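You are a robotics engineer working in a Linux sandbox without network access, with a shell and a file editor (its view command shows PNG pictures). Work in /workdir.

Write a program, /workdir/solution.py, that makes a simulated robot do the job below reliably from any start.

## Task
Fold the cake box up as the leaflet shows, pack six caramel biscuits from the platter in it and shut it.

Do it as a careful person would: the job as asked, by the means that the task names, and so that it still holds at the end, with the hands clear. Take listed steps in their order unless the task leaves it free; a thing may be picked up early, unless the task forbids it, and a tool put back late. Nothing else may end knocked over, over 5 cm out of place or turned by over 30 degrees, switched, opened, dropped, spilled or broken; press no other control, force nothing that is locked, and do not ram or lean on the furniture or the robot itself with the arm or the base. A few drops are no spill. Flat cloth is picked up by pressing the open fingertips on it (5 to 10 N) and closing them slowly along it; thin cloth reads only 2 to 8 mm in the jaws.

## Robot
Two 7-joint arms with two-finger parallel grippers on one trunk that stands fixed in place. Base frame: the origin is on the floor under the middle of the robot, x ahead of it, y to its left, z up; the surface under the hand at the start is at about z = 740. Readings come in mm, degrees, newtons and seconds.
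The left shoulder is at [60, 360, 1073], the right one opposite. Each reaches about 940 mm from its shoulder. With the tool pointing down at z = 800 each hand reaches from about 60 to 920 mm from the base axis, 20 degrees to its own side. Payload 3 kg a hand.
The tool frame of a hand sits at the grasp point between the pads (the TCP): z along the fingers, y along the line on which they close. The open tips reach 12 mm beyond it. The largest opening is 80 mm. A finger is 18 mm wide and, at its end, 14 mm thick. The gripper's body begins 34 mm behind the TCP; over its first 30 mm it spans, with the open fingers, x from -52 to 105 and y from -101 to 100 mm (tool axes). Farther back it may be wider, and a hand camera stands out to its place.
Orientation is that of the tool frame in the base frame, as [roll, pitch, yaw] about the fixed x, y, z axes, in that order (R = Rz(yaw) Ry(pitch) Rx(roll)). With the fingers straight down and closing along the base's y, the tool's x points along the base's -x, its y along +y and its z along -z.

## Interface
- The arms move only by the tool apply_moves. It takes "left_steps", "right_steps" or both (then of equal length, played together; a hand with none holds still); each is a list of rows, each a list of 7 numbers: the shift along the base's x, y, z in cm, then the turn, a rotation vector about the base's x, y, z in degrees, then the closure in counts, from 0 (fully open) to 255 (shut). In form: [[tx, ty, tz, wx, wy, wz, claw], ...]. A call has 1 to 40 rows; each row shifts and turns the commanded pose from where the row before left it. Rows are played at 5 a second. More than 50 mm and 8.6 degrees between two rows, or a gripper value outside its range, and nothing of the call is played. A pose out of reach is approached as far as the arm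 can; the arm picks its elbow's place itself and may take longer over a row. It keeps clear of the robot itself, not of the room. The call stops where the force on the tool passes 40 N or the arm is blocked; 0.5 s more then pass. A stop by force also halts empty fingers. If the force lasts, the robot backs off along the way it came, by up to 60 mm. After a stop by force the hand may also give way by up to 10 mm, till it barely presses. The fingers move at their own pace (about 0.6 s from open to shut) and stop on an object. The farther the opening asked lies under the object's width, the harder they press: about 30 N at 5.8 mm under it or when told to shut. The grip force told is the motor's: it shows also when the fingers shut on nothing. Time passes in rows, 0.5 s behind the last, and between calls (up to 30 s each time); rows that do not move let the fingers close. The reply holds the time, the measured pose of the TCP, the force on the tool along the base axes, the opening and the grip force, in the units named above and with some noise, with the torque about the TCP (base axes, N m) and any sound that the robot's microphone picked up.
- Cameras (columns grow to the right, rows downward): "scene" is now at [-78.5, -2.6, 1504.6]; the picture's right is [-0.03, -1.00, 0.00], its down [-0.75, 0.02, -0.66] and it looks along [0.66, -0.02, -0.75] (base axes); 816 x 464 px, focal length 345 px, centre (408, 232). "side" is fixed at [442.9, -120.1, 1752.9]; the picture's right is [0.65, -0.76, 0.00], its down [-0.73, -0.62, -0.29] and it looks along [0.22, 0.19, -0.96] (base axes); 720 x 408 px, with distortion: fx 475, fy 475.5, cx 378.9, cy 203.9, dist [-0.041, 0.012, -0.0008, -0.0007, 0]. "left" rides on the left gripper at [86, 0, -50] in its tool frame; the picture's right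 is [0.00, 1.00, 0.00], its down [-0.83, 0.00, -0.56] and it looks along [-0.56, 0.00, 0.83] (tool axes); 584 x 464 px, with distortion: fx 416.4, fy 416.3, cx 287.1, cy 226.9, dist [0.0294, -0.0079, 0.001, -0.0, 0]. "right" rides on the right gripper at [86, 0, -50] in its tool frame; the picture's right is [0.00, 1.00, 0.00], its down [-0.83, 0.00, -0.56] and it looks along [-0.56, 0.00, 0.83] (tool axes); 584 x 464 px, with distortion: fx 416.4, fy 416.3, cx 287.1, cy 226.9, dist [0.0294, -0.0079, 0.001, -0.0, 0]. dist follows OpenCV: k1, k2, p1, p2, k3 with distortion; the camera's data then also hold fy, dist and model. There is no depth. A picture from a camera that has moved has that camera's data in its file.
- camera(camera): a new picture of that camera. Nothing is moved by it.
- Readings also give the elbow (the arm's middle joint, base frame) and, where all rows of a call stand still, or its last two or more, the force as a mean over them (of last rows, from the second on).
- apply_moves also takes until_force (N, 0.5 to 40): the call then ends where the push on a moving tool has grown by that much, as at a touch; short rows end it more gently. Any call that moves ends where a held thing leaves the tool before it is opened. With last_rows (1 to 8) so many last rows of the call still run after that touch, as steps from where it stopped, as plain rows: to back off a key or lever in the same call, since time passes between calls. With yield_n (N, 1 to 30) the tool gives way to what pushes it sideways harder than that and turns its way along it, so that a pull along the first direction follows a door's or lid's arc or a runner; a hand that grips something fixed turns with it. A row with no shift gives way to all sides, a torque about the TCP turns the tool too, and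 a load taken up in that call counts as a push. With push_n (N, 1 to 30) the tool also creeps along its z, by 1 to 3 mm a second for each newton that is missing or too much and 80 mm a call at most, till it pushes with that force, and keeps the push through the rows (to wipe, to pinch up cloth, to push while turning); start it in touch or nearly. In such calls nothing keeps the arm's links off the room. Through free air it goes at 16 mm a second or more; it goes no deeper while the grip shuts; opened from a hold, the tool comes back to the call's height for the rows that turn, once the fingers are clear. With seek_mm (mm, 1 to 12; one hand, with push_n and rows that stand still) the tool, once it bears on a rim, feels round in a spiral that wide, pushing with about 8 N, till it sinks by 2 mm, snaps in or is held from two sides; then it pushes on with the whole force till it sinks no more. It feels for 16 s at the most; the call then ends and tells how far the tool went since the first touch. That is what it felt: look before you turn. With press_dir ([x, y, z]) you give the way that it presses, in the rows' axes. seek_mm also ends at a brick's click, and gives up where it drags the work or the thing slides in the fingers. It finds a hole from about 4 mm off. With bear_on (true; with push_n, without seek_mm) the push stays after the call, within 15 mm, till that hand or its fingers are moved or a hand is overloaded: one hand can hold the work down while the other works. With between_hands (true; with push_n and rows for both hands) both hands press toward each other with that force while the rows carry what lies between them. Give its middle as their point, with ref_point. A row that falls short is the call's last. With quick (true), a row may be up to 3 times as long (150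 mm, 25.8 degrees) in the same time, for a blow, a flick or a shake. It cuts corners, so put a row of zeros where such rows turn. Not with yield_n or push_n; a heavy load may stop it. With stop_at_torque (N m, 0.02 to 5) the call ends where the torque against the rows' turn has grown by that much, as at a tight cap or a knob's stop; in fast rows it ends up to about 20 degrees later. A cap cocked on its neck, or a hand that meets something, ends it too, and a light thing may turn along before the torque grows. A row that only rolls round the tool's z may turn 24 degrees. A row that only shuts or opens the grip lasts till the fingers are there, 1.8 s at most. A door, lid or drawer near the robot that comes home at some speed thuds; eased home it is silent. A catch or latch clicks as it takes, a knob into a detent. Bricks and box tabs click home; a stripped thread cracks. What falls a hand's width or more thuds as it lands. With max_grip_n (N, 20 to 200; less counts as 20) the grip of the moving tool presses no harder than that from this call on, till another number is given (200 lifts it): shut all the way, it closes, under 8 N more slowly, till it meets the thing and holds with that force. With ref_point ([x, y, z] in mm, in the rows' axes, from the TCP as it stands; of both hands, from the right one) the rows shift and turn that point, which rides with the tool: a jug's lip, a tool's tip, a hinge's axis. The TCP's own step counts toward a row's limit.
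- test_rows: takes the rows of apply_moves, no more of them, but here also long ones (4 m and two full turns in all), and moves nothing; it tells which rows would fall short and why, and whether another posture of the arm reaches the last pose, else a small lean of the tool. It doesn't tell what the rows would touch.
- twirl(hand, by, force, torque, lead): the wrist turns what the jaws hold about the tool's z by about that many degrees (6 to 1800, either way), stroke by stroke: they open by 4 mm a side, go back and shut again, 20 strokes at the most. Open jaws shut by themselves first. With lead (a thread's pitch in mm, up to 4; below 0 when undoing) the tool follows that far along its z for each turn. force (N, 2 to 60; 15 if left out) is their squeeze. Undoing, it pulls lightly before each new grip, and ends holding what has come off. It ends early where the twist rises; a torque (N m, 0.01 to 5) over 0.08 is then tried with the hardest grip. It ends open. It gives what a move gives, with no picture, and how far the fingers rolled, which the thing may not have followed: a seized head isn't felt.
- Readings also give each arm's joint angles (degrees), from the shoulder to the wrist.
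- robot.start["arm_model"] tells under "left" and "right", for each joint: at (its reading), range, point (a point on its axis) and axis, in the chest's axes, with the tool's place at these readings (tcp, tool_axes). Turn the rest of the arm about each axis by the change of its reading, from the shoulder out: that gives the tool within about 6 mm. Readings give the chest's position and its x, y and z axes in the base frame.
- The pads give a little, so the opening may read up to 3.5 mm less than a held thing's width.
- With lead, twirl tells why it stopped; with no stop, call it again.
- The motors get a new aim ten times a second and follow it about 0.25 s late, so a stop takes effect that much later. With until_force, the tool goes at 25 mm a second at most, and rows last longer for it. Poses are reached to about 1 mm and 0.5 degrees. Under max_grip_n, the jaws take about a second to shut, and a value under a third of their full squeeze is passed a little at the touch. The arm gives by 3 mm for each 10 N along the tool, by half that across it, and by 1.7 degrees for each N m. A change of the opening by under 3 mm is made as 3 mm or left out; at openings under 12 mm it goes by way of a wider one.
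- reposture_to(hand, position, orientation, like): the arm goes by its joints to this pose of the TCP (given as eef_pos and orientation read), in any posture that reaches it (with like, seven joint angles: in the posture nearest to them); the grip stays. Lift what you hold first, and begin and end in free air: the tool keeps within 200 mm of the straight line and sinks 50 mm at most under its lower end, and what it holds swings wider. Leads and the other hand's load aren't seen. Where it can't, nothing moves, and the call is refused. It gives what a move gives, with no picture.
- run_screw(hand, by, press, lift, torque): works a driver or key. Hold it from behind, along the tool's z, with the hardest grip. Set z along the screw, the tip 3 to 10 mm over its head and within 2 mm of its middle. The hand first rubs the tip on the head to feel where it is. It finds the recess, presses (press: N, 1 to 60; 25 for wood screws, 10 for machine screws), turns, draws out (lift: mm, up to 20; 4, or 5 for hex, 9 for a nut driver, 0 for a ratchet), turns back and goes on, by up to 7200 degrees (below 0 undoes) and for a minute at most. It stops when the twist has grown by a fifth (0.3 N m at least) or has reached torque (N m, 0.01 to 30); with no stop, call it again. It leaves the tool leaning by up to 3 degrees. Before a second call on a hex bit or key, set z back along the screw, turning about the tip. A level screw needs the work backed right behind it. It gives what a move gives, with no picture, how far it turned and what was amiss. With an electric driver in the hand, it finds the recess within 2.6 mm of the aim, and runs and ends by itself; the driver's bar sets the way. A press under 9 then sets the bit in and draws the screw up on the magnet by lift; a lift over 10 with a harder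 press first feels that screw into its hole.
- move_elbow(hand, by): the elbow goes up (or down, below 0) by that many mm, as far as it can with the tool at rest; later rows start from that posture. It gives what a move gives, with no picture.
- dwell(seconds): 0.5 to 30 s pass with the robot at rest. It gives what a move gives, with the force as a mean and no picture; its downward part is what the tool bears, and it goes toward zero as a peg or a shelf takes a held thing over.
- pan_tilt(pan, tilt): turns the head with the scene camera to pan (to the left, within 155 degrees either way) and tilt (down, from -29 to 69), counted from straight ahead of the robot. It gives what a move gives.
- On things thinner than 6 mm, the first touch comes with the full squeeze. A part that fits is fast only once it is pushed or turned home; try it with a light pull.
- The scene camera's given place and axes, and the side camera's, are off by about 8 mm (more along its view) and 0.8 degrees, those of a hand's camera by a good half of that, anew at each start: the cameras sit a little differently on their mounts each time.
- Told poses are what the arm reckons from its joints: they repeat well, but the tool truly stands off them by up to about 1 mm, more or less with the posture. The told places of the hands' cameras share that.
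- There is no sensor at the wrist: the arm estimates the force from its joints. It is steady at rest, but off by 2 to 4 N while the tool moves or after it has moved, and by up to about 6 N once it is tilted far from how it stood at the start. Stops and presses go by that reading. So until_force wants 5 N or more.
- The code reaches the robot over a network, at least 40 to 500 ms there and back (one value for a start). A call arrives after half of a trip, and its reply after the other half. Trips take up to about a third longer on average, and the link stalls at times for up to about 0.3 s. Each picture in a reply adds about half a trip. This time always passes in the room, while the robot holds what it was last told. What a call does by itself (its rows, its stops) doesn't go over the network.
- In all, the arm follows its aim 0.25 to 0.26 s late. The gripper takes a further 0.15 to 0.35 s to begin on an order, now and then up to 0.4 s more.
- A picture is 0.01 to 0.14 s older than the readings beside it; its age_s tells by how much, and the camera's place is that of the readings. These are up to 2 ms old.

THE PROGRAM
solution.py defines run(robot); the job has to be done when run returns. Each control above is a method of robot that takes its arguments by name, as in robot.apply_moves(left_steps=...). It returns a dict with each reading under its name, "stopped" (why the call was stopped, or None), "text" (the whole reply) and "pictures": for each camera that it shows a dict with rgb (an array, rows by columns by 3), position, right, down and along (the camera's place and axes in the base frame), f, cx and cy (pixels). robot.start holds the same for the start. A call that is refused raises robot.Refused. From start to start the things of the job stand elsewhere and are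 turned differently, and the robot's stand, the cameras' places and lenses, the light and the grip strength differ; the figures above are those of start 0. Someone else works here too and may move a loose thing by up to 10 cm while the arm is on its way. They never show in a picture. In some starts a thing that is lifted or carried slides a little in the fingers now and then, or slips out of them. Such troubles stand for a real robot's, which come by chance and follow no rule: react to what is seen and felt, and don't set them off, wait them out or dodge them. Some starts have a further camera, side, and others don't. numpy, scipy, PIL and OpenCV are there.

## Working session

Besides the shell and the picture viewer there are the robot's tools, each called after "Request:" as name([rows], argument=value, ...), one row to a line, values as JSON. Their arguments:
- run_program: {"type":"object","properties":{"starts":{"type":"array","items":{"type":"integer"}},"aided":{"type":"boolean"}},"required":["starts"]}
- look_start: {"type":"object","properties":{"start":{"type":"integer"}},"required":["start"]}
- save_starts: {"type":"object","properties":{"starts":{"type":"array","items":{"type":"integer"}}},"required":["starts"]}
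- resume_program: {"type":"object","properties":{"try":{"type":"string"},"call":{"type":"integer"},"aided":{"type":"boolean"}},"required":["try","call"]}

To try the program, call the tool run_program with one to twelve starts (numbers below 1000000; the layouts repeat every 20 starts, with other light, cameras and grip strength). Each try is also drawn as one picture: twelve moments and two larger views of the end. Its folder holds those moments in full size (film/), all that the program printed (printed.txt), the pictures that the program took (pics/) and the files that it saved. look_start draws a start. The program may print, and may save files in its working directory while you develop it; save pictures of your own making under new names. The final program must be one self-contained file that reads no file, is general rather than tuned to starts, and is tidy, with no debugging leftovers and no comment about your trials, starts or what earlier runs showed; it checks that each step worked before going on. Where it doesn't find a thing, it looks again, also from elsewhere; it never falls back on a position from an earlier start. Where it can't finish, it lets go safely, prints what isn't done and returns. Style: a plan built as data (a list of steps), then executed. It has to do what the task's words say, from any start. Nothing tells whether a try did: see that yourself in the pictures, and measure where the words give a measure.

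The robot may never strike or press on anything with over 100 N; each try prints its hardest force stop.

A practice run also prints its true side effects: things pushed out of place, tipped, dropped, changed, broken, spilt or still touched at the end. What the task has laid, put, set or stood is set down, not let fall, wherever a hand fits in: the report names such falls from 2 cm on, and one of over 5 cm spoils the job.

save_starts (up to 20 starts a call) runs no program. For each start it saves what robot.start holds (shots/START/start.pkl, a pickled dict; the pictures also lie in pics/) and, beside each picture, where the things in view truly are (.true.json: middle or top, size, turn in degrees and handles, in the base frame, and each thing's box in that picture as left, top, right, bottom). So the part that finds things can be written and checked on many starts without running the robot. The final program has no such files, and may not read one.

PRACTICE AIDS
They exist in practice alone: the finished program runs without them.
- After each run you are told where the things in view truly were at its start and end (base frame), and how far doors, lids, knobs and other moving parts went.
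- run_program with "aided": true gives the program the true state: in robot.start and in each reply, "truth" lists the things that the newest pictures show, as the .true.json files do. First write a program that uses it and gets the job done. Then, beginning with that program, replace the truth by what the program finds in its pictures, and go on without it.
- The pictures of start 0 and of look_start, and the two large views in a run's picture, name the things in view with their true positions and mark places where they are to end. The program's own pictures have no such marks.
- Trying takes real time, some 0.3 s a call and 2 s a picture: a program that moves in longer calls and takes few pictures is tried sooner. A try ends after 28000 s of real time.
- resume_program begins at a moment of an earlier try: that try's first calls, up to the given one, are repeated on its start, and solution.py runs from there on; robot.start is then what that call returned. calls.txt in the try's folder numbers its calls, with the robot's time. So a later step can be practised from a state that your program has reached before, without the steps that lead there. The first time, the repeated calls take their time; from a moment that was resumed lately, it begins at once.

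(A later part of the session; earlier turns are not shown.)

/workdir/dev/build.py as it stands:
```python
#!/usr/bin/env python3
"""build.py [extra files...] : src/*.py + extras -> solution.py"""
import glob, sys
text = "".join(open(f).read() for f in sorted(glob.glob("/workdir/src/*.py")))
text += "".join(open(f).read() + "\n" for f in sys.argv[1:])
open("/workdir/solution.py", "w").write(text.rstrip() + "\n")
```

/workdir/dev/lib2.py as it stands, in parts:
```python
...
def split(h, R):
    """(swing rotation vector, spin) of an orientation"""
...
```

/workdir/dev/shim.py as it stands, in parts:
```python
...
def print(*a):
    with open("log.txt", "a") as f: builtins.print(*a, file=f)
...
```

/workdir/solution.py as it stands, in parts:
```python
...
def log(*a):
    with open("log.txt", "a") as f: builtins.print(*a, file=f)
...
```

Request:
run_program(starts=[309,310,324,326], aided=true)

```text
start 309: the program ran to its end; ended at 1012 s after 626 calls; force stops 0; side effects: none; picture: runs/110_start309/film.png
truly, at the start (base frame, mm): cake box middle [569.0, 201.0, 741.0], turned 7.0 degrees; caramel biscuit middle [669.0, -121.0, 758.0], turned 108.0 degrees; cake box inside top [569.0, 203.0, 743.0], turned 7.0 degrees; caramel biscuit middle [516.0, -40.0, 758.0], turned -92.0 degrees; caramel biscuit middle [672.0, -45.0, 758.0], turned 68.0 degrees; caramel biscuit middle [591.0, -118.0, 758.0], turned 28.0 degrees; caramel biscuit middle [594.0, -43.0, 758.0], turned -12.0 degrees; caramel biscuit middle [513.0, -116.0, 758.0], turned -52.0 degrees; cake box right side middle [683.0, 215.0, 741.0], turned to 0.0 degrees (shut 90.0, open 0.0); cake box front wall middle [584.0, 83.0, 741.0], turned to -0.0 degrees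 (shut 90.0, open 0.0); cake box back wall middle [555.0, 319.0, 741.0], turned to -0.0 degrees (shut 90.0, open 0.0); cake box right front ear middle [697.0, 96.0, 741.0], turned to -0.0 degrees (shut 90.0, open 0.0); cake box wall top middle [588.0, 55.0, 741.0], turned to -0.0 degrees (shut 90.0, open 0.0); cake box left side middle [456.0, 187.0, 741.0], turned to 0.0 degrees (shut 90.0, open 0.0); cake box right back ear middle [668.0, 333.0, 741.0], turned to 0.0 degrees (shut 90.0, open 0.0); cake box inner wall middle [591.0, 28.0, 741.0], turned to 0.0 degrees (shut 90.0, open 0.0)
truly, at the end (base frame, mm): cake box middle [569.0, 201.0, 741.0], turned 7.0 degrees; caramel biscuit middle [670.0, -120.0, 758.0], turned 108.0 degrees; cake box inside top [569.0, 203.0, 743.0], turned 7.0 degrees; caramel biscuit middle [516.0, -41.0, 758.0], turned -94.0 degrees; caramel biscuit middle [672.0, -46.0, 758.0], turned 69.0 degrees; caramel biscuit middle [592.0, -117.0, 758.0], turned 29.0 degrees; caramel biscuit middle [593.0, -43.0, 758.0], turned -13.0 degrees; caramel biscuit middle [516.0, -114.0, 758.0], turned -51.0 degrees; platter middle [593.0, -81.0, 744.0], turned -92.0 degrees; cake box inner wall middle [591.0, 28.0, 741.0], turned to 0.0 degrees (shut 90.0, open 0.0); cake box wall top middle [588.0, 55.0, 741.0], turned to -0.0 degrees (shut 90.0, open 0.0); cake box left front ear middle [471.0, 67.0, 741.0], turned to -0.0 degrees (shut 90.0, open 0.0); cake box front wall middle [584.0, 83.0, 741.0], turned to -0.0 degrees (shut 90.0, open 0.0); cake box right side middle [683.0, 215.0, 741.0], turned to 0.0 degrees (shut 90.0, open 0.0); cake box back wall middle [555.0, 319.0, 741.0], turned to -0.0 degrees (shut 90.0, open 0.0); cake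 box right front ear middle [697.0, 96.0, 741.0], turned to -0.0 degrees (shut 90.0, open 0.0)
truly, parts that move: cake box right side turns from 90 (shut) to 0 (open) degrees: 0 at the start, 0 to 0 on the way, 0 at the end; cake box front wall turns from 90 (shut) to 0 (open) degrees: -0 at the start, -0 to -0 on the way, -0 at the end; cake box back wall turns from 90 (shut) to 0 (open) degrees: -0 at the start, -0 to -0 on the way, -0 at the end; cake box right front ear turns from 90 (shut) to 0 (open) degrees: -0 at the start, -0 to -0 on the way, -0 at the end; cake box wall top turns from 90 (shut) to 0 (open) degrees: -0 at the start, -0 to -0 on the way, -0 at the end; cake box left side turns from 90 (shut) to 0 (open) degrees: 0 at the start, 0 to 0 on the way, 0 at the end; cake box right back ear turns from 90 (shut) to 0 (open) degrees: 0 at the start, 0 to 0 on the way, 0 at the end; cake box inner wall turns from 90 (shut) to 0 (open) degrees: 0 at the start, 0 to 0 on the way, 0 at the end

start 310: the program ran to its end; ended at 1052 s after 626 calls; force stops 0; side effects: none; picture: runs/110_start310/film.png
truly, at the start (base frame, mm): cake box middle [550.0, 149.0, 741.0], turned -21.0 degrees; caramel biscuit middle [594.0, -170.0, 758.0], turned -7.0 degrees; cake box inside top [550.0, 151.0, 743.0], turned -21.0 degrees; caramel biscuit middle [676.0, -241.0, 758.0], turned 113.0 degrees; caramel biscuit middle [598.0, -245.0, 758.0], turned 33.0 degrees; caramel biscuit middle [520.0, -250.0, 758.0], turned -47.0 degrees; caramel biscuit middle [672.0, -165.0, 758.0], turned 73.0 degrees; caramel biscuit middle [516.0, -174.0, 758.0], turned -87.0 degrees; cake box right side middle [656.0, 109.0, 741.0], turned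 to 0.0 degrees (shut 90.0, open 0.0); platter middle [596.0, -207.0, 744.0], turned -87.0 degrees; cake box front wall middle [507.0, 38.0, 741.0], turned to -0.0 degrees (shut 90.0, open 0.0); cake box right front ear middle [613.0, -4.0, 741.0], turned to -0.0 degrees (shut 90.0, open 0.0); cake box wall top middle [497.0, 12.0, 741.0], turned to -0.0 degrees (shut 90.0, open 0.0); cake box back wall middle [592.0, 261.0, 741.0], turned to -0.0 degrees (shut 90.0, open 0.0); cake box right back ear middle [698.0, 220.0, 741.0], turned to 0.0 degrees (shut 90.0, open 0.0); cake box left side middle [443.0, 190.0, 741.0], turned to 0.0 degrees (shut 90.0, open 0.0)
truly, at the end (base frame, mm): cake box middle [550.0, 149.0, 741.0], turned -21.0 degrees; caramel biscuit middle [595.0, -169.0, 758.0], turned -8.0 degrees; cake box inside top [550.0, 151.0, 743.0], turned -21.0 degrees; caramel biscuit middle [675.0, -240.0, 758.0], turned 113.0 degrees; caramel biscuit middle [597.0, -245.0, 758.0], turned 34.0 degrees; caramel biscuit middle [521.0, -248.0, 758.0], turned -49.0 degrees; caramel biscuit middle [672.0, -165.0, 758.0], turned 73.0 degrees; caramel biscuit middle [516.0, -171.0, 758.0], turned -88.0 degrees; platter middle [596.0, -207.0, 744.0], turned -87.0 degrees; cake box inner wall middle [488.0, -14.0, 741.0], turned to 0.0 degrees (shut 90.0, open 0.0); cake box wall top middle [497.0, 12.0, 741.0], turned to -0.0 degrees (shut 90.0, open 0.0); cake box right front ear middle [613.0, -4.0, 741.0], turned to -0.0 degrees (shut 90.0, open 0.0); cake box front wall middle [507.0, 38.0, 741.0], turned to -0.0 degrees (shut 90.0, open 0.0); cake box left front ear middle [400.0, 77.0, 741.0], turned to -0.0 degrees (shut 90.0, open 0.0); cake box right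 side middle [656.0, 109.0, 741.0], turned to 0.0 degrees (shut 90.0, open 0.0); cake box back wall middle [592.0, 261.0, 741.0], turned to -0.0 degrees (shut 90.0, open 0.0)
truly, parts that move: cake box right side turns from 90 (shut) to 0 (open) degrees: 0 at the start, 0 to 0 on the way, 0 at the end; cake box front wall turns from 90 (shut) to 0 (open) degrees: -0 at the start, -0 to -0 on the way, -0 at the end; cake box right front ear turns from 90 (shut) to 0 (open) degrees: -0 at the start, -0 to -0 on the way, -0 at the end; cake box wall top turns from 90 (shut) to 0 (open) degrees: -0 at the start, -0 to -0 on the way, -0 at the end; cake box back wall turns from 90 (shut) to 0 (open) degrees: -0 at the start, -0 to -0 on the way, -0 at the end; cake box right back ear turns from 90 (shut) to 0 (open) degrees: 0 at the start, 0 to 0 on the way, 0 at the end; cake box left side turns from 90 (shut) to 0 (open) degrees: 0 at the start, 0 to 0 on the way, 0 at the end; cake box inner wall turns from 90 (shut) to 0 (open) degrees: 0 at the start, 0 to 0 on the way, 0 at the end

start 324: the program ran to its end; ended at 1064 s after 626 calls; force stops 0; side effects: none; picture: runs/110_start324/film.png
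truly, at the start (base frame, mm): cake box middle [548.0, 227.0, 741.0], turned 15.0 degrees; caramel biscuit middle [472.0, -178.0, 758.0], turned -26.0 degrees; cake box inside top [548.0, 228.0, 743.0], turned 15.0 degrees; caramel biscuit middle [609.0, -71.0, 758.0], turned 174.0 degrees; caramel biscuit middle [506.0, -108.0, 758.0], turned 54.0 degrees; caramel biscuit middle [540.0, -38.0, 758.0], turned 134.0 degrees; caramel biscuit middle [575.0, -141.0, 758.0], turned 94.0 degrees; caramel biscuit middle [541.0, -211.0, 758.0], turned 14.0 degrees; red t-shirt middle [776.0, -307.0, 772.0], its own corners (two of the hem, then the upper outer ends) [[758.0, -316.0, 761.0], [779.0, -322.0, 741.0], [795.0, -247.0, 741.0], [800.0, -412.0, 747.0]], the middle of its top edge [838.0, -311.0, 741.0], 19% lying open; cake box front wall middle [579.0, 112.0, 741.0], turned to -0.0 degrees (shut 90.0, open 0.0); cake box right side middle [658.0, 257.0, 741.0], turned to 0.0 degrees (shut 90.0, open 0.0); cake box wall top middle [587.0, 85.0, 741.0], turned to -0.0 degrees (shut 90.0, open 0.0); platter middle [540.0, -124.0, 744.0], turned -26.0 degrees; cake box right front ear middle [690.0, 140.0, 741.0], turned to -0.0 degrees (shut 90.0, open 0.0); cake box left side middle [438.0, 197.0, 741.0], turned to 0.0 degrees (shut 90.0, open 0.0); cake box inner wall middle [594.0, 58.0, 741.0], turned to 0.0 degrees (shut 90.0, open 0.0)
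truly, at the end (base frame, mm): cake box middle [548.0, 227.0, 741.0], turned 15.0 degrees; caramel biscuit middle [470.0, -178.0, 758.0], turned -24.0 degrees; cake box inside top [548.0, 228.0, 743.0], turned 15.0 degrees; caramel biscuit middle [609.0, -72.0, 758.0], turned 173.0 degrees; caramel biscuit middle [507.0, -105.0, 758.0], turned 55.0 degrees; caramel biscuit middle [538.0, -37.0, 758.0], turned 133.0 degrees; caramel biscuit middle [574.0, -141.0, 758.0], turned 94.0 degrees; caramel biscuit middle [541.0, -210.0, 758.0], turned 13.0 degrees; platter middle [541.0, -124.0, 744.0], turned -26.0 degrees; red t-shirt middle [776.0, -307.0, 772.0], its own corners (two of the hem, then the upper outer ends) [[758.0, -316.0, 761.0], [779.0, -322.0, 741.0], [795.0, -247.0, 741.0], [800.0, -412.0, 747.0]], the middle of its top edge [838.0, -311.0, 741.0], 19% lying open; cake box inner wall middle [594.0, 58.0, 741.0], turned to 0.0 degrees (shut 90.0, open 0.0); cake box front wall middle [579.0, 112.0, 741.0], turned to -0.0 degrees (shut 90.0, open 0.0); cake box right side middle [658.0, 257.0, 741.0], turned to 0.0 degrees (shut 90.0, open 0.0); cake box wall top middle [587.0, 85.0, 741.0], turned to -0.0 degrees (shut 90.0, open 0.0); cake box left front ear middle [470.0, 81.0, 741.0], turned to -0.0 degrees (shut 90.0, open 0.0); cake box right front ear middle [690.0, 140.0, 741.0], turned to -0.0 degrees (shut 90.0, open 0.0)
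truly, parts that move: cake box front wall turns from 90 (shut) to 0 (open) degrees: -0 at the start, -0 to -0 on the way, -0 at the end; cake box right side turns from 90 (shut) to 0 (open) degrees: 0 at the start, 0 to 0 on the way, 0 at the end; cake box wall top turns from 90 (shut) to 0 (open) degrees: -0 at the start, -0 to -0 on the way, -0 at the end; cake box right front ear turns from 90 (shut) to 0 (open) degrees: -0 at the start, -0 to -0 on the way, -0 at the end; cake box left side turns from 90 (shut) to 0 (open) degrees: 0 at the start, 0 to 0 on the way, 0 at the end; cake box inner wall turns from 90 (shut) to 0 (open) degrees: 0 at the start, 0 to 0 on the way, 0 at the end; cake box left front ear turns from 90 (shut) to 0 (open) degrees: -0 at the start, -0 to -0 on the way, -0 at the end

start 326: the program ran to its end; ended at 933 s after 626 calls; force stops 0; side effects: none; picture: runs/110_start326/film.png
truly, at the start (base frame, mm): cake box middle [574.0, 10.0, 741.0], turned -28.0 degrees; caramel biscuit middle [700.0, -247.0, 758.0], turned -150.0 degrees; cake box inside top [574.0, 11.0, 743.0], turned -28.0 degrees; caramel biscuit middle [777.0, -324.0, 758.0], turned 90.0 degrees; caramel biscuit middle [622.0, -247.0, 758.0], turned -70.0 degrees; caramel biscuit middle [621.0, -323.0, 758.0], turned -110.0 degrees; caramel biscuit middle [778.0, -248.0, 758.0], turned 130.0 degrees; caramel biscuit middle [699.0, -323.0, 758.0], turned 170.0 degrees; cake box left side middle [473.0, 64.0, 741.0], turned to 0.0 degrees (shut 90.0, open 0.0); cake box left front ear middle [416.0, -43.0, 741.0], turned to -0.0 degrees (shut 90.0, open 0.0); cake box left back ear middle [529.0, 168.0, 741.0], turned to 0.0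 degrees (shut 90.0, open 0.0); cake box front wall middle [517.0, -95.0, 741.0], turned to -0.0 degrees (shut 90.0, open 0.0); cake box back wall middle [630.0, 115.0, 741.0], turned to -0.0 degrees (shut 90.0, open 0.0); cake box wall top middle [504.0, -120.0, 741.0], turned to -0.0 degrees (shut 90.0, open 0.0); cake box inner wall middle [491.0, -144.0, 741.0], turned to 0.0 degrees (shut 90.0, open 0.0); cake box right side middle [674.0, -44.0, 741.0], turned to 0.0 degrees (shut 90.0, open 0.0)
truly, at the end (base frame, mm): cake box middle [574.0, 10.0, 741.0], turned -28.0 degrees; caramel biscuit middle [697.0, -246.0, 758.0], turned -148.0 degrees; cake box inside top [574.0, 11.0, 743.0], turned -28.0 degrees; caramel biscuit middle [776.0, -323.0, 758.0], turned 91.0 degrees; caramel biscuit middle [622.0, -247.0, 758.0], turned -71.0 degrees; caramel biscuit middle [622.0, -325.0, 758.0], turned -110.0 degrees; caramel biscuit middle [780.0, -250.0, 758.0], turned 131.0 degrees; caramel biscuit middle [699.0, -322.0, 758.0], turned 168.0 degrees; platter middle [700.0, -285.0, 744.0], turned 90.0 degrees; cake box right front ear middle [617.0, -150.0, 741.0], turned to -0.0 degrees (shut 90.0, open 0.0); red t-shirt middle [776.0, -507.0, 772.0], its own corners (two of the hem, then the upper outer ends) [[758.0, -516.0, 761.0], [779.0, -522.0, 741.0], [795.0, -447.0, 741.0], [800.0, -612.0, 747.0]], the middle of its top edge [838.0, -511.0, 741.0], 19% lying open; cake box left side middle [473.0, 64.0, 741.0], turned to 0.0 degrees (shut 90.0, open 0.0); cake box inner wall middle [491.0, -144.0, 741.0], turned to 0.0 degrees (shut 90.0, open 0.0); cake box left front ear middle [416.0, -43.0, 741.0], turned to -0.0 degrees (shut 90.0, open 0.0);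 cake box left back ear middle [529.0, 168.0, 741.0], turned to 0.0 degrees (shut 90.0, open 0.0); cake box right side middle [674.0, -44.0, 741.0], turned to 0.0 degrees (shut 90.0, open 0.0)
truly, parts that move: cake box left side turns from 90 (shut) to 0 (open) degrees: 0 at the start, 0 to 0 on the way, 0 at the end; cake box left front ear turns from 90 (shut) to 0 (open) degrees: -0 at the start, -0 to -0 on the way, -0 at the end; cake box left back ear turns from 90 (shut) to 0 (open) degrees: 0 at the start, 0 to 0 on the way, 0 at the end; cake box front wall turns from 90 (shut) to 0 (open) degrees: -0 at the start, -0 to -0 on the way, -0 at the end; cake box back wall turns from 90 (shut) to 0 (open) degrees: -0 at the start, -0 to -0 on the way, -0 at the end; cake box wall top turns from 90 (shut) to 0 (open) degrees: -0 at the start, -0 to -0 on the way, -0 at the end; cake box inner wall turns from 90 (shut) to 0 (open) degrees: 0 at the start, 0 to 0 on the way, 0 at the end; cake box right side turns from 90 (shut) to 0 (open) degrees: 0 at the start, 0 to 0 on the way, 0 at the end
```

```bash
cd /workdir; python3 dev/t22.py 110 | cut -c1-250; python3 - <<'E'
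import glob,numpy as np
for d in sorted(glob.glob('runs/110_*')):
    T=np.array([[float(x) for x in l.split()[1:]] for l in open(d+'/log.txt') if l.startswith('T ')])
    print(d, 'force pct', np.percentile(T[:,8],[0,5,50,95,100]), 'open', np.percentile(T[:,3],[0,50,100]))
E
python3 dev/build.py; python3 dev/lint.py; awk 'length>120' solution.py; grep -c "truth\|open(" solution.py; wc -l solution.py
```

```text
runs/110_start309 shut 31.5
  n 120 crashes [] jumps []
runs/110_start310 shut 24.9
  n 120 crashes [] jumps []
runs/110_start324 shut 33.4
  n 120 crashes [] jumps []
runs/110_start326 shut 19.1
  n 120 crashes [] jumps []
runs/110_start309 force pct [ 5.3   5.99 11.7  12.4  12.7 ] open [46.9 47.3 48.1]
runs/110_start310 force pct [ 4.6    4.995  9.7   10.7   12.   ] open [46.6 47.3 47.9]
runs/110_start324 force pct [ 5.6    5.895  8.4   11.8   12.3  ] open [47.  47.4 48.1]
runs/110_start326 force pct [3.1   3.595 5.1   7.005 8.8  ] open [46.2 48.6 49.3]
0
1530 solution.py
```

Request:
run_program(starts=[400,401,402,403,404,405,406,407,408,409,410,411])

```text
start 400: the program ran to its end; ended at 1461 s after 666 calls; force stops 0; side effects: none; picture: runs/111_start400/film.png
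truly, at the start (base frame, mm): cake box middle [527.0, 110.0, 741.0], turned -3.0 degrees; caramel biscuit middle [764.0, -233.0, 758.0], turned 82.0 degrees; cake box inside top [527.0, 112.0, 743.0], turned -3.0 degrees; caramel biscuit middle [775.0, -158.0, 758.0], turned 122.0 degrees; caramel biscuit middle [687.0, -223.0, 758.0], turned 162.0 degrees; caramel biscuit middle [698.0, -147.0, 758.0], turned -158.0 degrees; caramel biscuit middle [610.0, -212.0, 758.0], turned -118.0 degrees; caramel biscuit middle [621.0, -136.0, 758.0], turned -78.0 degrees; cake box right side middle [641.0, 103.0, 741.0], turned to 0.0 degrees (shut 90.0, open 0.0); cake box right back ear middle [648.0, 222.0, 741.0], turned to 0.0 degrees (shut 90.0, open 0.0); cake box right front ear middle [633.0, -17.0, 741.0], turned to -0.0 degrees (shut 90.0, open 0.0); cake box back wall middle [534.0, 229.0, 741.0], turned to -0.0 degrees (shut 90.0, open 0.0); cake box leaflet middle [947.0, 155.0, 873.0], turned -84.0 degrees; cake box front wall middle [519.0, -9.0, 741.0], turned to -0.0 degrees (shut 90.0, open 0.0); cake box right lid wing middle [645.0, 340.0, 741.0], turned to 0.0 degrees (shut 90.0, open 0.0); cake box wall top middle [518.0, -37.0, 741.0], turned to -0.0 degrees (shut 90.0, open 0.0)
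truly, at the end (base frame, mm): cake box middle [538.0, 185.0, 741.0], turned 16.0 degrees; caramel biscuit middle [553.0, 248.0, 753.0], turned 13.0 degrees; cake box inside top [537.0, 186.0, 743.0], turned 16.0 degrees; caramel biscuit middle [490.0, 228.0, 753.0], turned -67.0 degrees; caramel biscuit middle [570.0, 199.0, 753.0], turned -27.0 degrees; caramel biscuit middle [503.0, 181.0, 753.0], turned -148.0 degrees; caramel biscuit middle [582.0, 150.0, 753.0], turned -107.0 degrees; caramel biscuit middle [517.0, 131.0, 753.0], turned 173.0 degrees; cake box wall top middle [564.0, 97.0, 791.0], turned to 88.6 degrees (shut 90.0, open 0.0); cake box left front ear middle [506.0, 80.0, 766.0], turned to 89.6 degrees (shut 90.0, open 0.0); cake box lid flap middle [561.0, 105.0, 770.0], turned to 87.0 degrees (shut 90.0, open 0.0); cake box front wall middle [564.0, 94.0, 766.0], turned to 89.4 degrees (shut 90.0, open 0.0); cake box inner wall middle [562.0, 101.0, 767.0], turned to 90.6 degrees (shut 90.0, open 0.0); cake box lid middle [536.0, 192.0, 790.0], turned to 92.6 degrees (shut 90.0, open 0.0); cake box right front ear middle [621.0, 114.0, 766.0], turned to 89.6 degrees (shut 90.0, open 0.0); cake box left lid wing middle [456.0, 165.0, 771.0], turned to 94.5 degrees (shut 90.0, open 0.0)
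truly, parts that move: cake box right side turns from 90 (shut) to 0 (open) degrees: 0 at the start, 0 to 136.6 on the way, 89.6 at the end; cake box right back ear turns from 90 (shut) to 0 (open) degrees: 0 at the start, -4.3 to 148.9 on the way, 89.4 at the end; cake box right front ear turns from 90 (shut) to 0 (open) degrees: -0 at the start, -4.3 to 150.1 on the way, 89.6 at the end; cake box back wall turns from 90 (shut) to 0 (open) degrees: -0 at the start, -0.5 to 90.5 on the way, 87.4 at the end; cake box front wall turns from 90 (shut) to 0 (open) degrees: -0 at the start, -0 to 90.8 on the way, 89.4 at the end; cake box right lid wing turns from 90 (shut) to 0 (open) degrees: 0 at the start, 0 to 167 on the way, 98 at the end; cake box wall top turns from 90 (shut) to 0 (open) degrees: -0 at the start, -0.2 to 97.5 on the way, 88.6 at the end; cake box lid flap turns from 90 (shut) to 0 (open) degrees: 0 at the start, 0 to 109.4 on the way, 87 at the end
The box is folded, packed with six biscuits and shut.

start 401: the program ran to its end; ended at 1209 s after 650 calls; force stops 0; side effects: none; picture: runs/111_start401/film.png
truly, at the start (base frame, mm): cake box middle [558.0, 197.0, 741.0], turned -5.0 degrees; caramel biscuit middle [628.0, -85.0, 758.0], turned 58.0 degrees; cake box inside top [558.0, 198.0, 743.0], turned -5.0 degrees; caramel biscuit middle [552.0, -69.0, 758.0], turned -22.0 degrees; caramel biscuit middle [460.0, -128.0, 758.0], turned -62.0 degrees; caramel biscuit middle [613.0, -159.0, 758.0], turned 98.0 degrees; caramel biscuit middle [475.0, -53.0, 758.0], turned -102.0 degrees; caramel biscuit middle [536.0, -143.0, 758.0], turned 18.0 degrees; cake box right side middle [672.0, 186.0, 741.0],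 turned to 0.0 degrees (shut 90.0, open 0.0); cake box right back ear middle [683.0, 304.0, 741.0], turned to 0.0 degrees (shut 90.0, open 0.0); cake box right front ear middle [660.0, 66.0, 741.0], turned to -0.0 degrees (shut 90.0, open 0.0); cake box back wall middle [569.0, 315.0, 741.0], turned to -0.0 degrees (shut 90.0, open 0.0); cake box front wall middle [547.0, 78.0, 741.0], turned to -0.0 degrees (shut 90.0, open 0.0); cake box wall top middle [544.0, 50.0, 741.0], turned to -0.0 degrees (shut 90.0, open 0.0); cake box left side middle [444.0, 207.0, 741.0], turned to 0.0 degrees (shut 90.0, open 0.0); cake box inner wall middle [542.0, 23.0, 741.0], turned to 0.0 degrees (shut 90.0, open 0.0)
truly, at the end (base frame, mm): cake box middle [537.0, 184.0, 741.0], turned 16.0 degrees; caramel biscuit middle [554.0, 246.0, 753.0], turned -11.0 degrees; caramel biscuit middle [488.0, 228.0, 753.0], turned 69.0 degrees; caramel biscuit middle [568.0, 198.0, 753.0], turned 149.0 degrees; caramel biscuit middle [504.0, 179.0, 753.0], turned 28.0 degrees; caramel biscuit middle [583.0, 148.0, 753.0], turned 123.0 degrees; caramel biscuit middle [519.0, 129.0, 753.0], turned -171.0 degrees; cake box wall top middle [562.0, 96.0, 791.0], turned to 88.5 degrees (shut 90.0, open 0.0); cake box left front ear middle [504.0, 79.0, 766.0], turned to 89.6 degrees (shut 90.0, open 0.0); cake box lid flap middle [560.0, 104.0, 770.0], turned to 86.9 degrees (shut 90.0, open 0.0); cake box front wall middle [563.0, 93.0, 766.0], turned to 89.4 degrees (shut 90.0, open 0.0); cake box inner wall middle [561.0, 99.0, 767.0], turned to 90.7 degrees (shut 90.0, open 0.0); cake box lid middle [535.0, 191.0, 790.0], turned to 92.8 degrees (shut 90.0, open 0.0); cake box right front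 ear middle [620.0, 112.0, 766.0], turned to 89.6 degrees (shut 90.0, open 0.0); cake box left lid wing middle [456.0, 165.0, 771.0], turned to 96.0 degrees (shut 90.0, open 0.0); cake box left side middle [451.0, 159.0, 766.0], turned to 89.7 degrees (shut 90.0, open 0.0)
truly, parts that move: cake box right side turns from 90 (shut) to 0 (open) degrees: 0 at the start, 0 to 139.9 on the way, 90.1 at the end; cake box right back ear turns from 90 (shut) to 0 (open) degrees: 0 at the start, -11.3 to 145.5 on the way, 89.4 at the end; cake box right front ear turns from 90 (shut) to 0 (open) degrees: -0 at the start, -11.3 to 150.5 on the way, 89.6 at the end; cake box back wall turns from 90 (shut) to 0 (open) degrees: -0 at the start, -0.8 to 90.5 on the way, 87.5 at the end; cake box front wall turns from 90 (shut) to 0 (open) degrees: -0 at the start, -0 to 90.8 on the way, 89.4 at the end; cake box wall top turns from 90 (shut) to 0 (open) degrees: -0 at the start, -0.2 to 98.1 on the way, 88.5 at the end; cake box left side turns from 90 (shut) to 0 (open) degrees: 0 at the start, 0 to 140 on the way, 89.7 at the end; cake box inner wall turns from 90 (shut) to 0 (open) degrees: 0 at the start, 0 to 109.1 on the way, 90.7 at the end
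The box is folded, packed with six biscuits and shut.

start 402: the program ran to its end; ended at 1421 s after 644 calls; force stops 0; side effects: none; picture: runs/111_start402/film.png
truly, at the start (base frame, mm): cake box middle [645.0, 196.0, 741.0], turned -12.0 degrees; caramel biscuit middle [707.0, -149.0, 758.0], turned 98.0 degrees; cake box inside top [646.0, 197.0, 743.0], turned -12.0 degrees; caramel biscuit middle [619.0, -85.0, 758.0], turned -142.0 degrees; caramel biscuit middle [630.0, -160.0, 758.0], turned 178.0 degrees; caramel biscuit middle [553.0, -171.0, 758.0], turned -102.0 degrees; caramel biscuit middle [696.0, -74.0, 758.0], turned 138.0 degrees; caramel biscuit middle [542.0, -96.0, 758.0], turned -62.0 degrees; cake box left side middle [534.0, 219.0, 741.0], turned to 0.0 degrees (shut 90.0, open 0.0); cake box left front ear middle [509.0, 101.0, 741.0], turned to -0.0 degrees (shut 90.0, open 0.0); cake box left back ear middle [558.0, 335.0, 741.0], turned to 0.0 degrees (shut 90.0, open 0.0); cake box front wall middle [621.0, 79.0, 741.0], turned to -0.0 degrees (shut 90.0, open 0.0); cake box back wall middle [670.0, 312.0, 741.0], turned to -0.0 degrees (shut 90.0, open 0.0); platter middle [625.0, -122.0, 744.0], turned 98.0 degrees; cake box wall top middle [616.0, 52.0, 741.0], turned to -0.0 degrees (shut 90.0, open 0.0); cake box inner wall middle [610.0, 25.0, 741.0], turned to 0.0 degrees (shut 90.0, open 0.0)
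truly, at the end (base frame, mm): cake box middle [538.0, 182.0, 741.0], turned 15.0 degrees; caramel biscuit middle [556.0, 245.0, 753.0], turned 28.0 degrees; cake box inside top [537.0, 184.0, 743.0], turned 15.0 degrees; caramel biscuit middle [488.0, 228.0, 753.0], turned -51.0 degrees; caramel biscuit middle [569.0, 195.0, 753.0], turned -132.0 degrees; caramel biscuit middle [504.0, 178.0, 753.0], turned -12.0 degrees; caramel biscuit middle [583.0, 147.0, 753.0], turned -92.0 degrees; caramel biscuit middle [518.0, 129.0, 753.0], turned -172.0 degrees; cake box wall top middle [562.0, 94.0, 791.0], turned to 88.2 degrees (shut 90.0, open 0.0); cake box left front ear middle [504.0, 78.0, 766.0], turned to 89.6 degrees (shut 90.0, open 0.0); cake box lid flap middle [560.0, 102.0, 770.0], turned to 87.0 degrees (shut 90.0, open 0.0); cake box front wall middle [563.0, 91.0, 766.0], turned to 89.4 degrees (shut 90.0, open 0.0); cake box inner wall middle [561.0, 98.0, 767.0], turned to 91.0 degrees (shut 90.0, open 0.0); cake box lid middle [536.0, 189.0, 790.0], turned to 92.6 degrees (shut 90.0, open 0.0); cake box right front ear middle [620.0, 110.0, 766.0], turned to 89.6 degrees (shut 90.0, open 0.0); cake box left lid wing middle [456.0, 164.0, 771.0], turned to 94.2 degrees (shut 90.0, open 0.0)
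truly, parts that move: cake box left side turns from 90 (shut) to 0 (open) degrees: 0 at the start, 0 to 139.2 on the way, 90 at the end; cake box left front ear turns from 90 (shut) to 0 (open) degrees: -0 at the start, -9.7 to 148.2 on the way, 89.6 at the end; cake box left back ear turns from 90 (shut) to 0 (open) degrees: 0 at the start, -9.7 to 149 on the way, 89.4 at the end; cake box front wall turns from 90 (shut) to 0 (open) degrees: -0 at the start, -0 to 90.7 on the way, 89.4 at the end; cake box back wall turns from 90 (shut) to 0 (open) degrees: -0 at the start, -0.6 to 90.5 on the way, 87.4 at the end; cake box wall top turns from 90 (shut) to 0 (open) degrees: -0 at the start, -0.1 to 97.1 on the way, 88.2 at the end; cake box inner wall turns from 90 (shut) to 0 (open) degrees: 0 at the start, 0 to 108.6 on the way, 91 at the end; cake box right side turns from 90 (shut) to 0 (open) degrees: 0 at the start, 0 to 138 on the way, 89.7 at the end
The box is folded, packed with six biscuits and shut.

start 403: the program ran to its end; ended at 1213 s after 665 calls; force stops 0; side effects: none; picture: runs/111_start403/film.png
truly, at the start (base frame, mm): cake box middle [619.0, 153.0, 741.0], turned 12.0 degrees; caramel biscuit middle [577.0, -248.0, 758.0], turned 140.0 degrees; cake box inside top [618.0, 155.0, 743.0], turned 12.0 degrees; caramel biscuit middle [551.0, -175.0, 758.0], turned -140.0 degrees; caramel biscuit middle [479.0, -201.0, 758.0], turned 180.0 degrees; caramel biscuit middle [603.0, -322.0, 758.0], turned 60.0 degrees; caramel biscuit middle [505.0, -274.0, 758.0], turned 100.0 degrees; caramel biscuit middle [532.0, -347.0, 758.0], turned 20.0 degrees; cake box left side middle [507.0, 130.0, 741.0], turned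 to 0.0 degrees (shut 90.0, open 0.0); cake box left front ear middle [531.0, 12.0, 741.0], turned to -0.0 degrees (shut 90.0, open 0.0); cake box left back ear middle [483.0, 246.0, 741.0], turned to 0.0 degrees (shut 90.0, open 0.0); cake box front wall middle [643.0, 36.0, 741.0], turned to -0.0 degrees (shut 90.0, open 0.0); cake box back wall middle [595.0, 270.0, 741.0], turned to -0.0 degrees (shut 90.0, open 0.0); cake box wall top middle [648.0, 9.0, 741.0], turned to -0.0 degrees (shut 90.0, open 0.0); platter middle [541.0, -261.0, 744.0], turned 20.0 degrees; cake box inner wall middle [654.0, -18.0, 741.0], turned to 0.0 degrees (shut 90.0, open 0.0)
truly, at the end (base frame, mm): cake box middle [538.0, 182.0, 741.0], turned 14.0 degrees; caramel biscuit middle [559.0, 243.0, 753.0], turned -50.0 degrees; cake box inside top [537.0, 183.0, 743.0], turned 14.0 degrees; caramel biscuit middle [492.0, 227.0, 753.0], turned -91.0 degrees; caramel biscuit middle [570.0, 194.0, 753.0], turned -130.0 degrees; caramel biscuit middle [504.0, 177.0, 753.0], turned -171.0 degrees; caramel biscuit middle [583.0, 144.0, 753.0], turned 149.0 degrees; caramel biscuit middle [515.0, 129.0, 753.0], turned 108.0 degrees; cake box wall top middle [560.0, 93.0, 791.0], turned to 88.2 degrees (shut 90.0, open 0.0); cake box left front ear middle [502.0, 78.0, 766.0], turned to 89.6 degrees (shut 90.0, open 0.0); cake box lid flap middle [558.0, 101.0, 770.0], turned to 86.9 degrees (shut 90.0, open 0.0); cake box front wall middle [561.0, 90.0, 766.0], turned to 89.4 degrees (shut 90.0, open 0.0); cake box inner wall middle [559.0, 96.0, 767.0], turned to 91.0 degrees (shut 90.0, open 0.0); cake box right front ear middle [618.0, 107.0, 766.0], turned to 89.6 degrees (shut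 90.0, open 0.0); cake box lid middle [536.0, 188.0, 790.0], turned to 92.7 degrees (shut 90.0, open 0.0); cake box left lid wing middle [456.0, 165.0, 771.0], turned to 95.5 degrees (shut 90.0, open 0.0)
truly, parts that move: cake box left side turns from 90 (shut) to 0 (open) degrees: 0 at the start, 0 to 138.2 on the way, 90.2 at the end; cake box left front ear turns from 90 (shut) to 0 (open) degrees: -0 at the start, -7.6 to 151 on the way, 89.6 at the end; cake box left back ear turns from 90 (shut) to 0 (open) degrees: 0 at the start, -7.6 to 148.3 on the way, 89.4 at the end; cake box front wall turns from 90 (shut) to 0 (open) degrees: -0 at the start, -0 to 90.5 on the way, 89.4 at the end; cake box back wall turns from 90 (shut) to 0 (open) degrees: -0 at the start, -0.7 to 90.5 on the way, 87.4 at the end; cake box wall top turns from 90 (shut) to 0 (open) degrees: -0 at the start, -0.1 to 97.8 on the way, 88.2 at the end; cake box inner wall turns from 90 (shut) to 0 (open) degrees: 0 at the start, 0 to 108.7 on the way, 91 at the end; cake box right side turns from 90 (shut) to 0 (open) degrees: 0 at the start, 0 to 138.6 on the way, 89.7 at the end
The box is folded, packed with six biscuits and shut.

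start 404: the program ran to its end; ended at 1246 s after 664 calls; force stops 0; side effects: none; picture: runs/111_start404/film.png
truly, at the start (base frame, mm): cake box middle [548.0, 227.0, 741.0], turned 15.0 degrees; caramel biscuit middle [472.0, -178.0, 758.0], turned -26.0 degrees; cake box inside top [548.0, 228.0, 743.0], turned 15.0 degrees; caramel biscuit middle [609.0, -71.0, 758.0], turned 174.0 degrees; caramel biscuit middle [506.0, -108.0, 758.0], turned 54.0 degrees; caramel biscuit middle [540.0, -38.0, 758.0], turned 134.0 degrees; caramel biscuit middle [575.0, -141.0, 758.0], turned 94.0 degrees; caramel biscuit middle [541.0, -211.0, 758.0], turned 14.0 degrees; platter middle [540.0, -124.0, 744.0], turned -26.0 degrees; cake box back wall middle [517.0, 342.0, 741.0], turned to -0.0 degrees (shut 90.0, open 0.0); cake box inner wall middle [594.0, 58.0, 741.0], turned to 0.0 degrees (shut 90.0, open 0.0); cake box right side middle [658.0, 257.0, 741.0], turned to 0.0 degrees (shut 90.0, open 0.0); cake box left front ear middle [470.0, 81.0, 741.0], turned to -0.0 degrees (shut 90.0, open 0.0); cake box right back ear middle [627.0, 371.0, 741.0], turned to 0.0 degrees (shut 90.0, open 0.0); cake box wall top middle [587.0, 85.0, 741.0], turned to -0.0 degrees (shut 90.0, open 0.0); cake box left side middle [438.0, 197.0, 741.0], turned to 0.0 degrees (shut 90.0, open 0.0)
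truly, at the end (base frame, mm): cake box middle [539.0, 184.0, 741.0], turned 15.0 degrees; caramel biscuit middle [561.0, 244.0, 753.0], turned -136.0 degrees; cake box inside top [539.0, 185.0, 743.0], turned 15.0 degrees; caramel biscuit middle [493.0, 228.0, 753.0], turned -96.0 degrees; caramel biscuit middle [572.0, 196.0, 753.0], turned 144.0 degrees; caramel biscuit middle [505.0, 179.0, 753.0], turned -177.0 degrees; caramel biscuit middle [586.0, 147.0, 753.0], turned 63.0 degrees; caramel biscuit middle [518.0, 132.0, 753.0], turned 105.0 degrees; cake box wall top middle [562.0, 95.0, 791.0], turned to 88.7 degrees (shut 90.0, open 0.0); cake box left front ear middle [504.0, 80.0, 766.0], turned to 89.6 degrees (shut 90.0, open 0.0); cake box front wall middle [563.0, 92.0, 766.0], turned to 89.4 degrees (shut 90.0, open 0.0); cake box lid flap middle [560.0, 103.0, 768.0], turned to 86.5 degrees (shut 90.0, open 0.0); cake box inner wall middle [561.0, 99.0, 767.0], turned to 90.5 degrees (shut 90.0, open 0.0); cake box right front ear middle [621.0, 110.0, 766.0], turned to 89.6 degrees (shut 90.0, open 0.0); cake box lid middle [537.0, 190.0, 789.0], turned to 93.2 degrees (shut 90.0, open 0.0); cake box left lid wing middle [458.0, 167.0, 770.0], turned to 96.8 degrees (shut 90.0, open 0.0)
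truly, parts that move: cake box back wall turns from 90 (shut) to 0 (open) degrees: -0 at the start, -0.7 to 90.5 on the way, 87.5 at the end; cake box inner wall turns from 90 (shut) to 0 (open) degrees: 0 at the start, 0 to 108 on the way, 90.5 at the end; cake box right side turns from 90 (shut) to 0 (open) degrees: 0 at the start, 0 to 139.3 on the way, 89.9 at the end; cake box left front ear turns from 90 (shut) to 0 (open) degrees: -0 at the start, -11.2 to 150 on the way, 89.6 at the end; cake box right back ear turns from 90 (shut) to 0 (open) degrees: 0 at the start, -9.8 to 148.7 on the way, 89.4 at the end; cake box wall top turns from 90 (shut) to 0 (open) degrees: -0 at the start, -0.2 to 97.4 on the way, 88.7 at the end; cake box left side turns from 90 (shut) to 0 (open) degrees: 0 at the start, 0 to 139.9 on the way, 90.1 at the end; cake box left back ear turns from 90 (shut) to 0 (open) degrees: 0 at the start, -11.2 to 147 on the way, 89.4 at the end
The box is folded, packed with six biscuits and shut.

start 405: the program ran to its end; ended at 1355 s after 661 calls; force stops 0; side effects: none; picture: runs/111_start405/film.png
truly, at the start (base frame, mm): cake box middle [629.0, 163.0, 741.0], turned 26.0 degrees; caramel biscuit middle [627.0, -209.0, 758.0], turned 125.0 degrees; cake box inside top [628.0, 165.0, 743.0], turned 26.0 degrees; caramel biscuit middle [620.0, -285.0, 758.0], turned 85.0 degrees; caramel biscuit middle [465.0, -272.0, 758.0], turned -115.0 degrees; caramel biscuit middle [543.0, -279.0, 758.0], turned 165.0 degrees; caramel biscuit middle [471.0, -197.0, 758.0], turned -75.0 degrees; caramel biscuit middle [549.0, -203.0, 758.0], turned -155.0 degrees; cake box right side middle [732.0, 213.0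, 741.0], turned to 0.0 degrees (shut 90.0, open 0.0); platter middle [546.0, -241.0, 744.0], turned 85.0 degrees; cake box back wall middle [577.0, 270.0, 741.0], turned to -0.0 degrees (shut 90.0, open 0.0); cake box front wall middle [681.0, 56.0, 741.0], turned to -0.0 degrees (shut 90.0, open 0.0); cake box right back ear middle [680.0, 319.0, 741.0], turned to 0.0 degrees (shut 90.0, open 0.0); cake box right front ear middle [784.0, 104.0, 741.0], turned to -0.0 degrees (shut 90.0, open 0.0); cake box wall top middle [693.0, 30.0, 741.0], turned to -0.0 degrees (shut 90.0, open 0.0); cake box left side middle [526.0, 113.0, 741.0], turned to 0.0 degrees (shut 90.0, open 0.0)
truly, at the end (base frame, mm): cake box middle [540.0, 183.0, 741.0], turned 13.0 degrees; caramel biscuit middle [561.0, 244.0, 753.0], turned 14.0 degrees; cake box inside top [540.0, 184.0, 743.0], turned 13.0 degrees; caramel biscuit middle [495.0, 229.0, 753.0], turned -65.0 degrees; caramel biscuit middle [572.0, 194.0, 753.0], turned -146.0 degrees; caramel biscuit middle [506.0, 180.0, 753.0], turned -26.0 degrees; caramel biscuit middle [584.0, 145.0, 753.0], turned -105.0 degrees; caramel biscuit middle [519.0, 130.0, 753.0], turned 174.0 degrees; cake box wall top middle [561.0, 94.0, 791.0], turned to 88.7 degrees (shut 90.0, open 0.0); cake box left front ear middle [503.0, 80.0, 766.0], turned to 89.6 degrees (shut 90.0, open 0.0); cake box lid flap middle [559.0, 102.0, 769.0], turned to 86.8 degrees (shut 90.0, open 0.0); cake box front wall middle [562.0, 90.0, 766.0], turned to 89.4 degrees (shut 90.0, open 0.0); cake box inner wall middle [560.0, 97.0, 767.0], turned to 90.5 degrees (shut 90.0, open 0.0); cake box right front ear middle [620.0, 108.0, 766.0], turned to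 89.6 degrees (shut 90.0, open 0.0); cake box lid middle [539.0, 190.0, 790.0], turned to 92.8 degrees (shut 90.0, open 0.0); cake box left lid wing middle [458.0, 167.0, 771.0], turned to 94.6 degrees (shut 90.0, open 0.0)
truly, parts that move: cake box right side turns from 90 (shut) to 0 (open) degrees: 0 at the start, 0 to 139.6 on the way, 89.8 at the end; cake box back wall turns from 90 (shut) to 0 (open) degrees: -0 at the start, -0.6 to 90.5 on the way, 87.5 at the end; cake box front wall turns from 90 (shut) to 0 (open) degrees: -0 at the start, -0 to 90.5 on the way, 89.4 at the end; cake box right back ear turns from 90 (shut) to 0 (open) degrees: 0 at the start, -10.5 to 149.3 on the way, 89.4 at the end; cake box right front ear turns from 90 (shut) to 0 (open) degrees: -0 at the start, -10.5 to 148.4 on the way, 89.6 at the end; cake box wall top turns from 90 (shut) to 0 (open) degrees: -0 at the start, -0.2 to 97.4 on the way, 88.7 at the end; cake box left side turns from 90 (shut) to 0 (open) degrees: 0 at the start, 0 to 138.7 on the way, 89.9 at the end; cake box lid flap turns from 90 (shut) to 0 (open) degrees: 0 at the start, 0 to 114.6 on the way, 86.8 at the end
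The box is folded, packed with six biscuits and shut.

start 406: the program ran to its end; ended at 1417 s after 690 calls; force stops 0; side effects: none; picture: runs/111_start406/film.png
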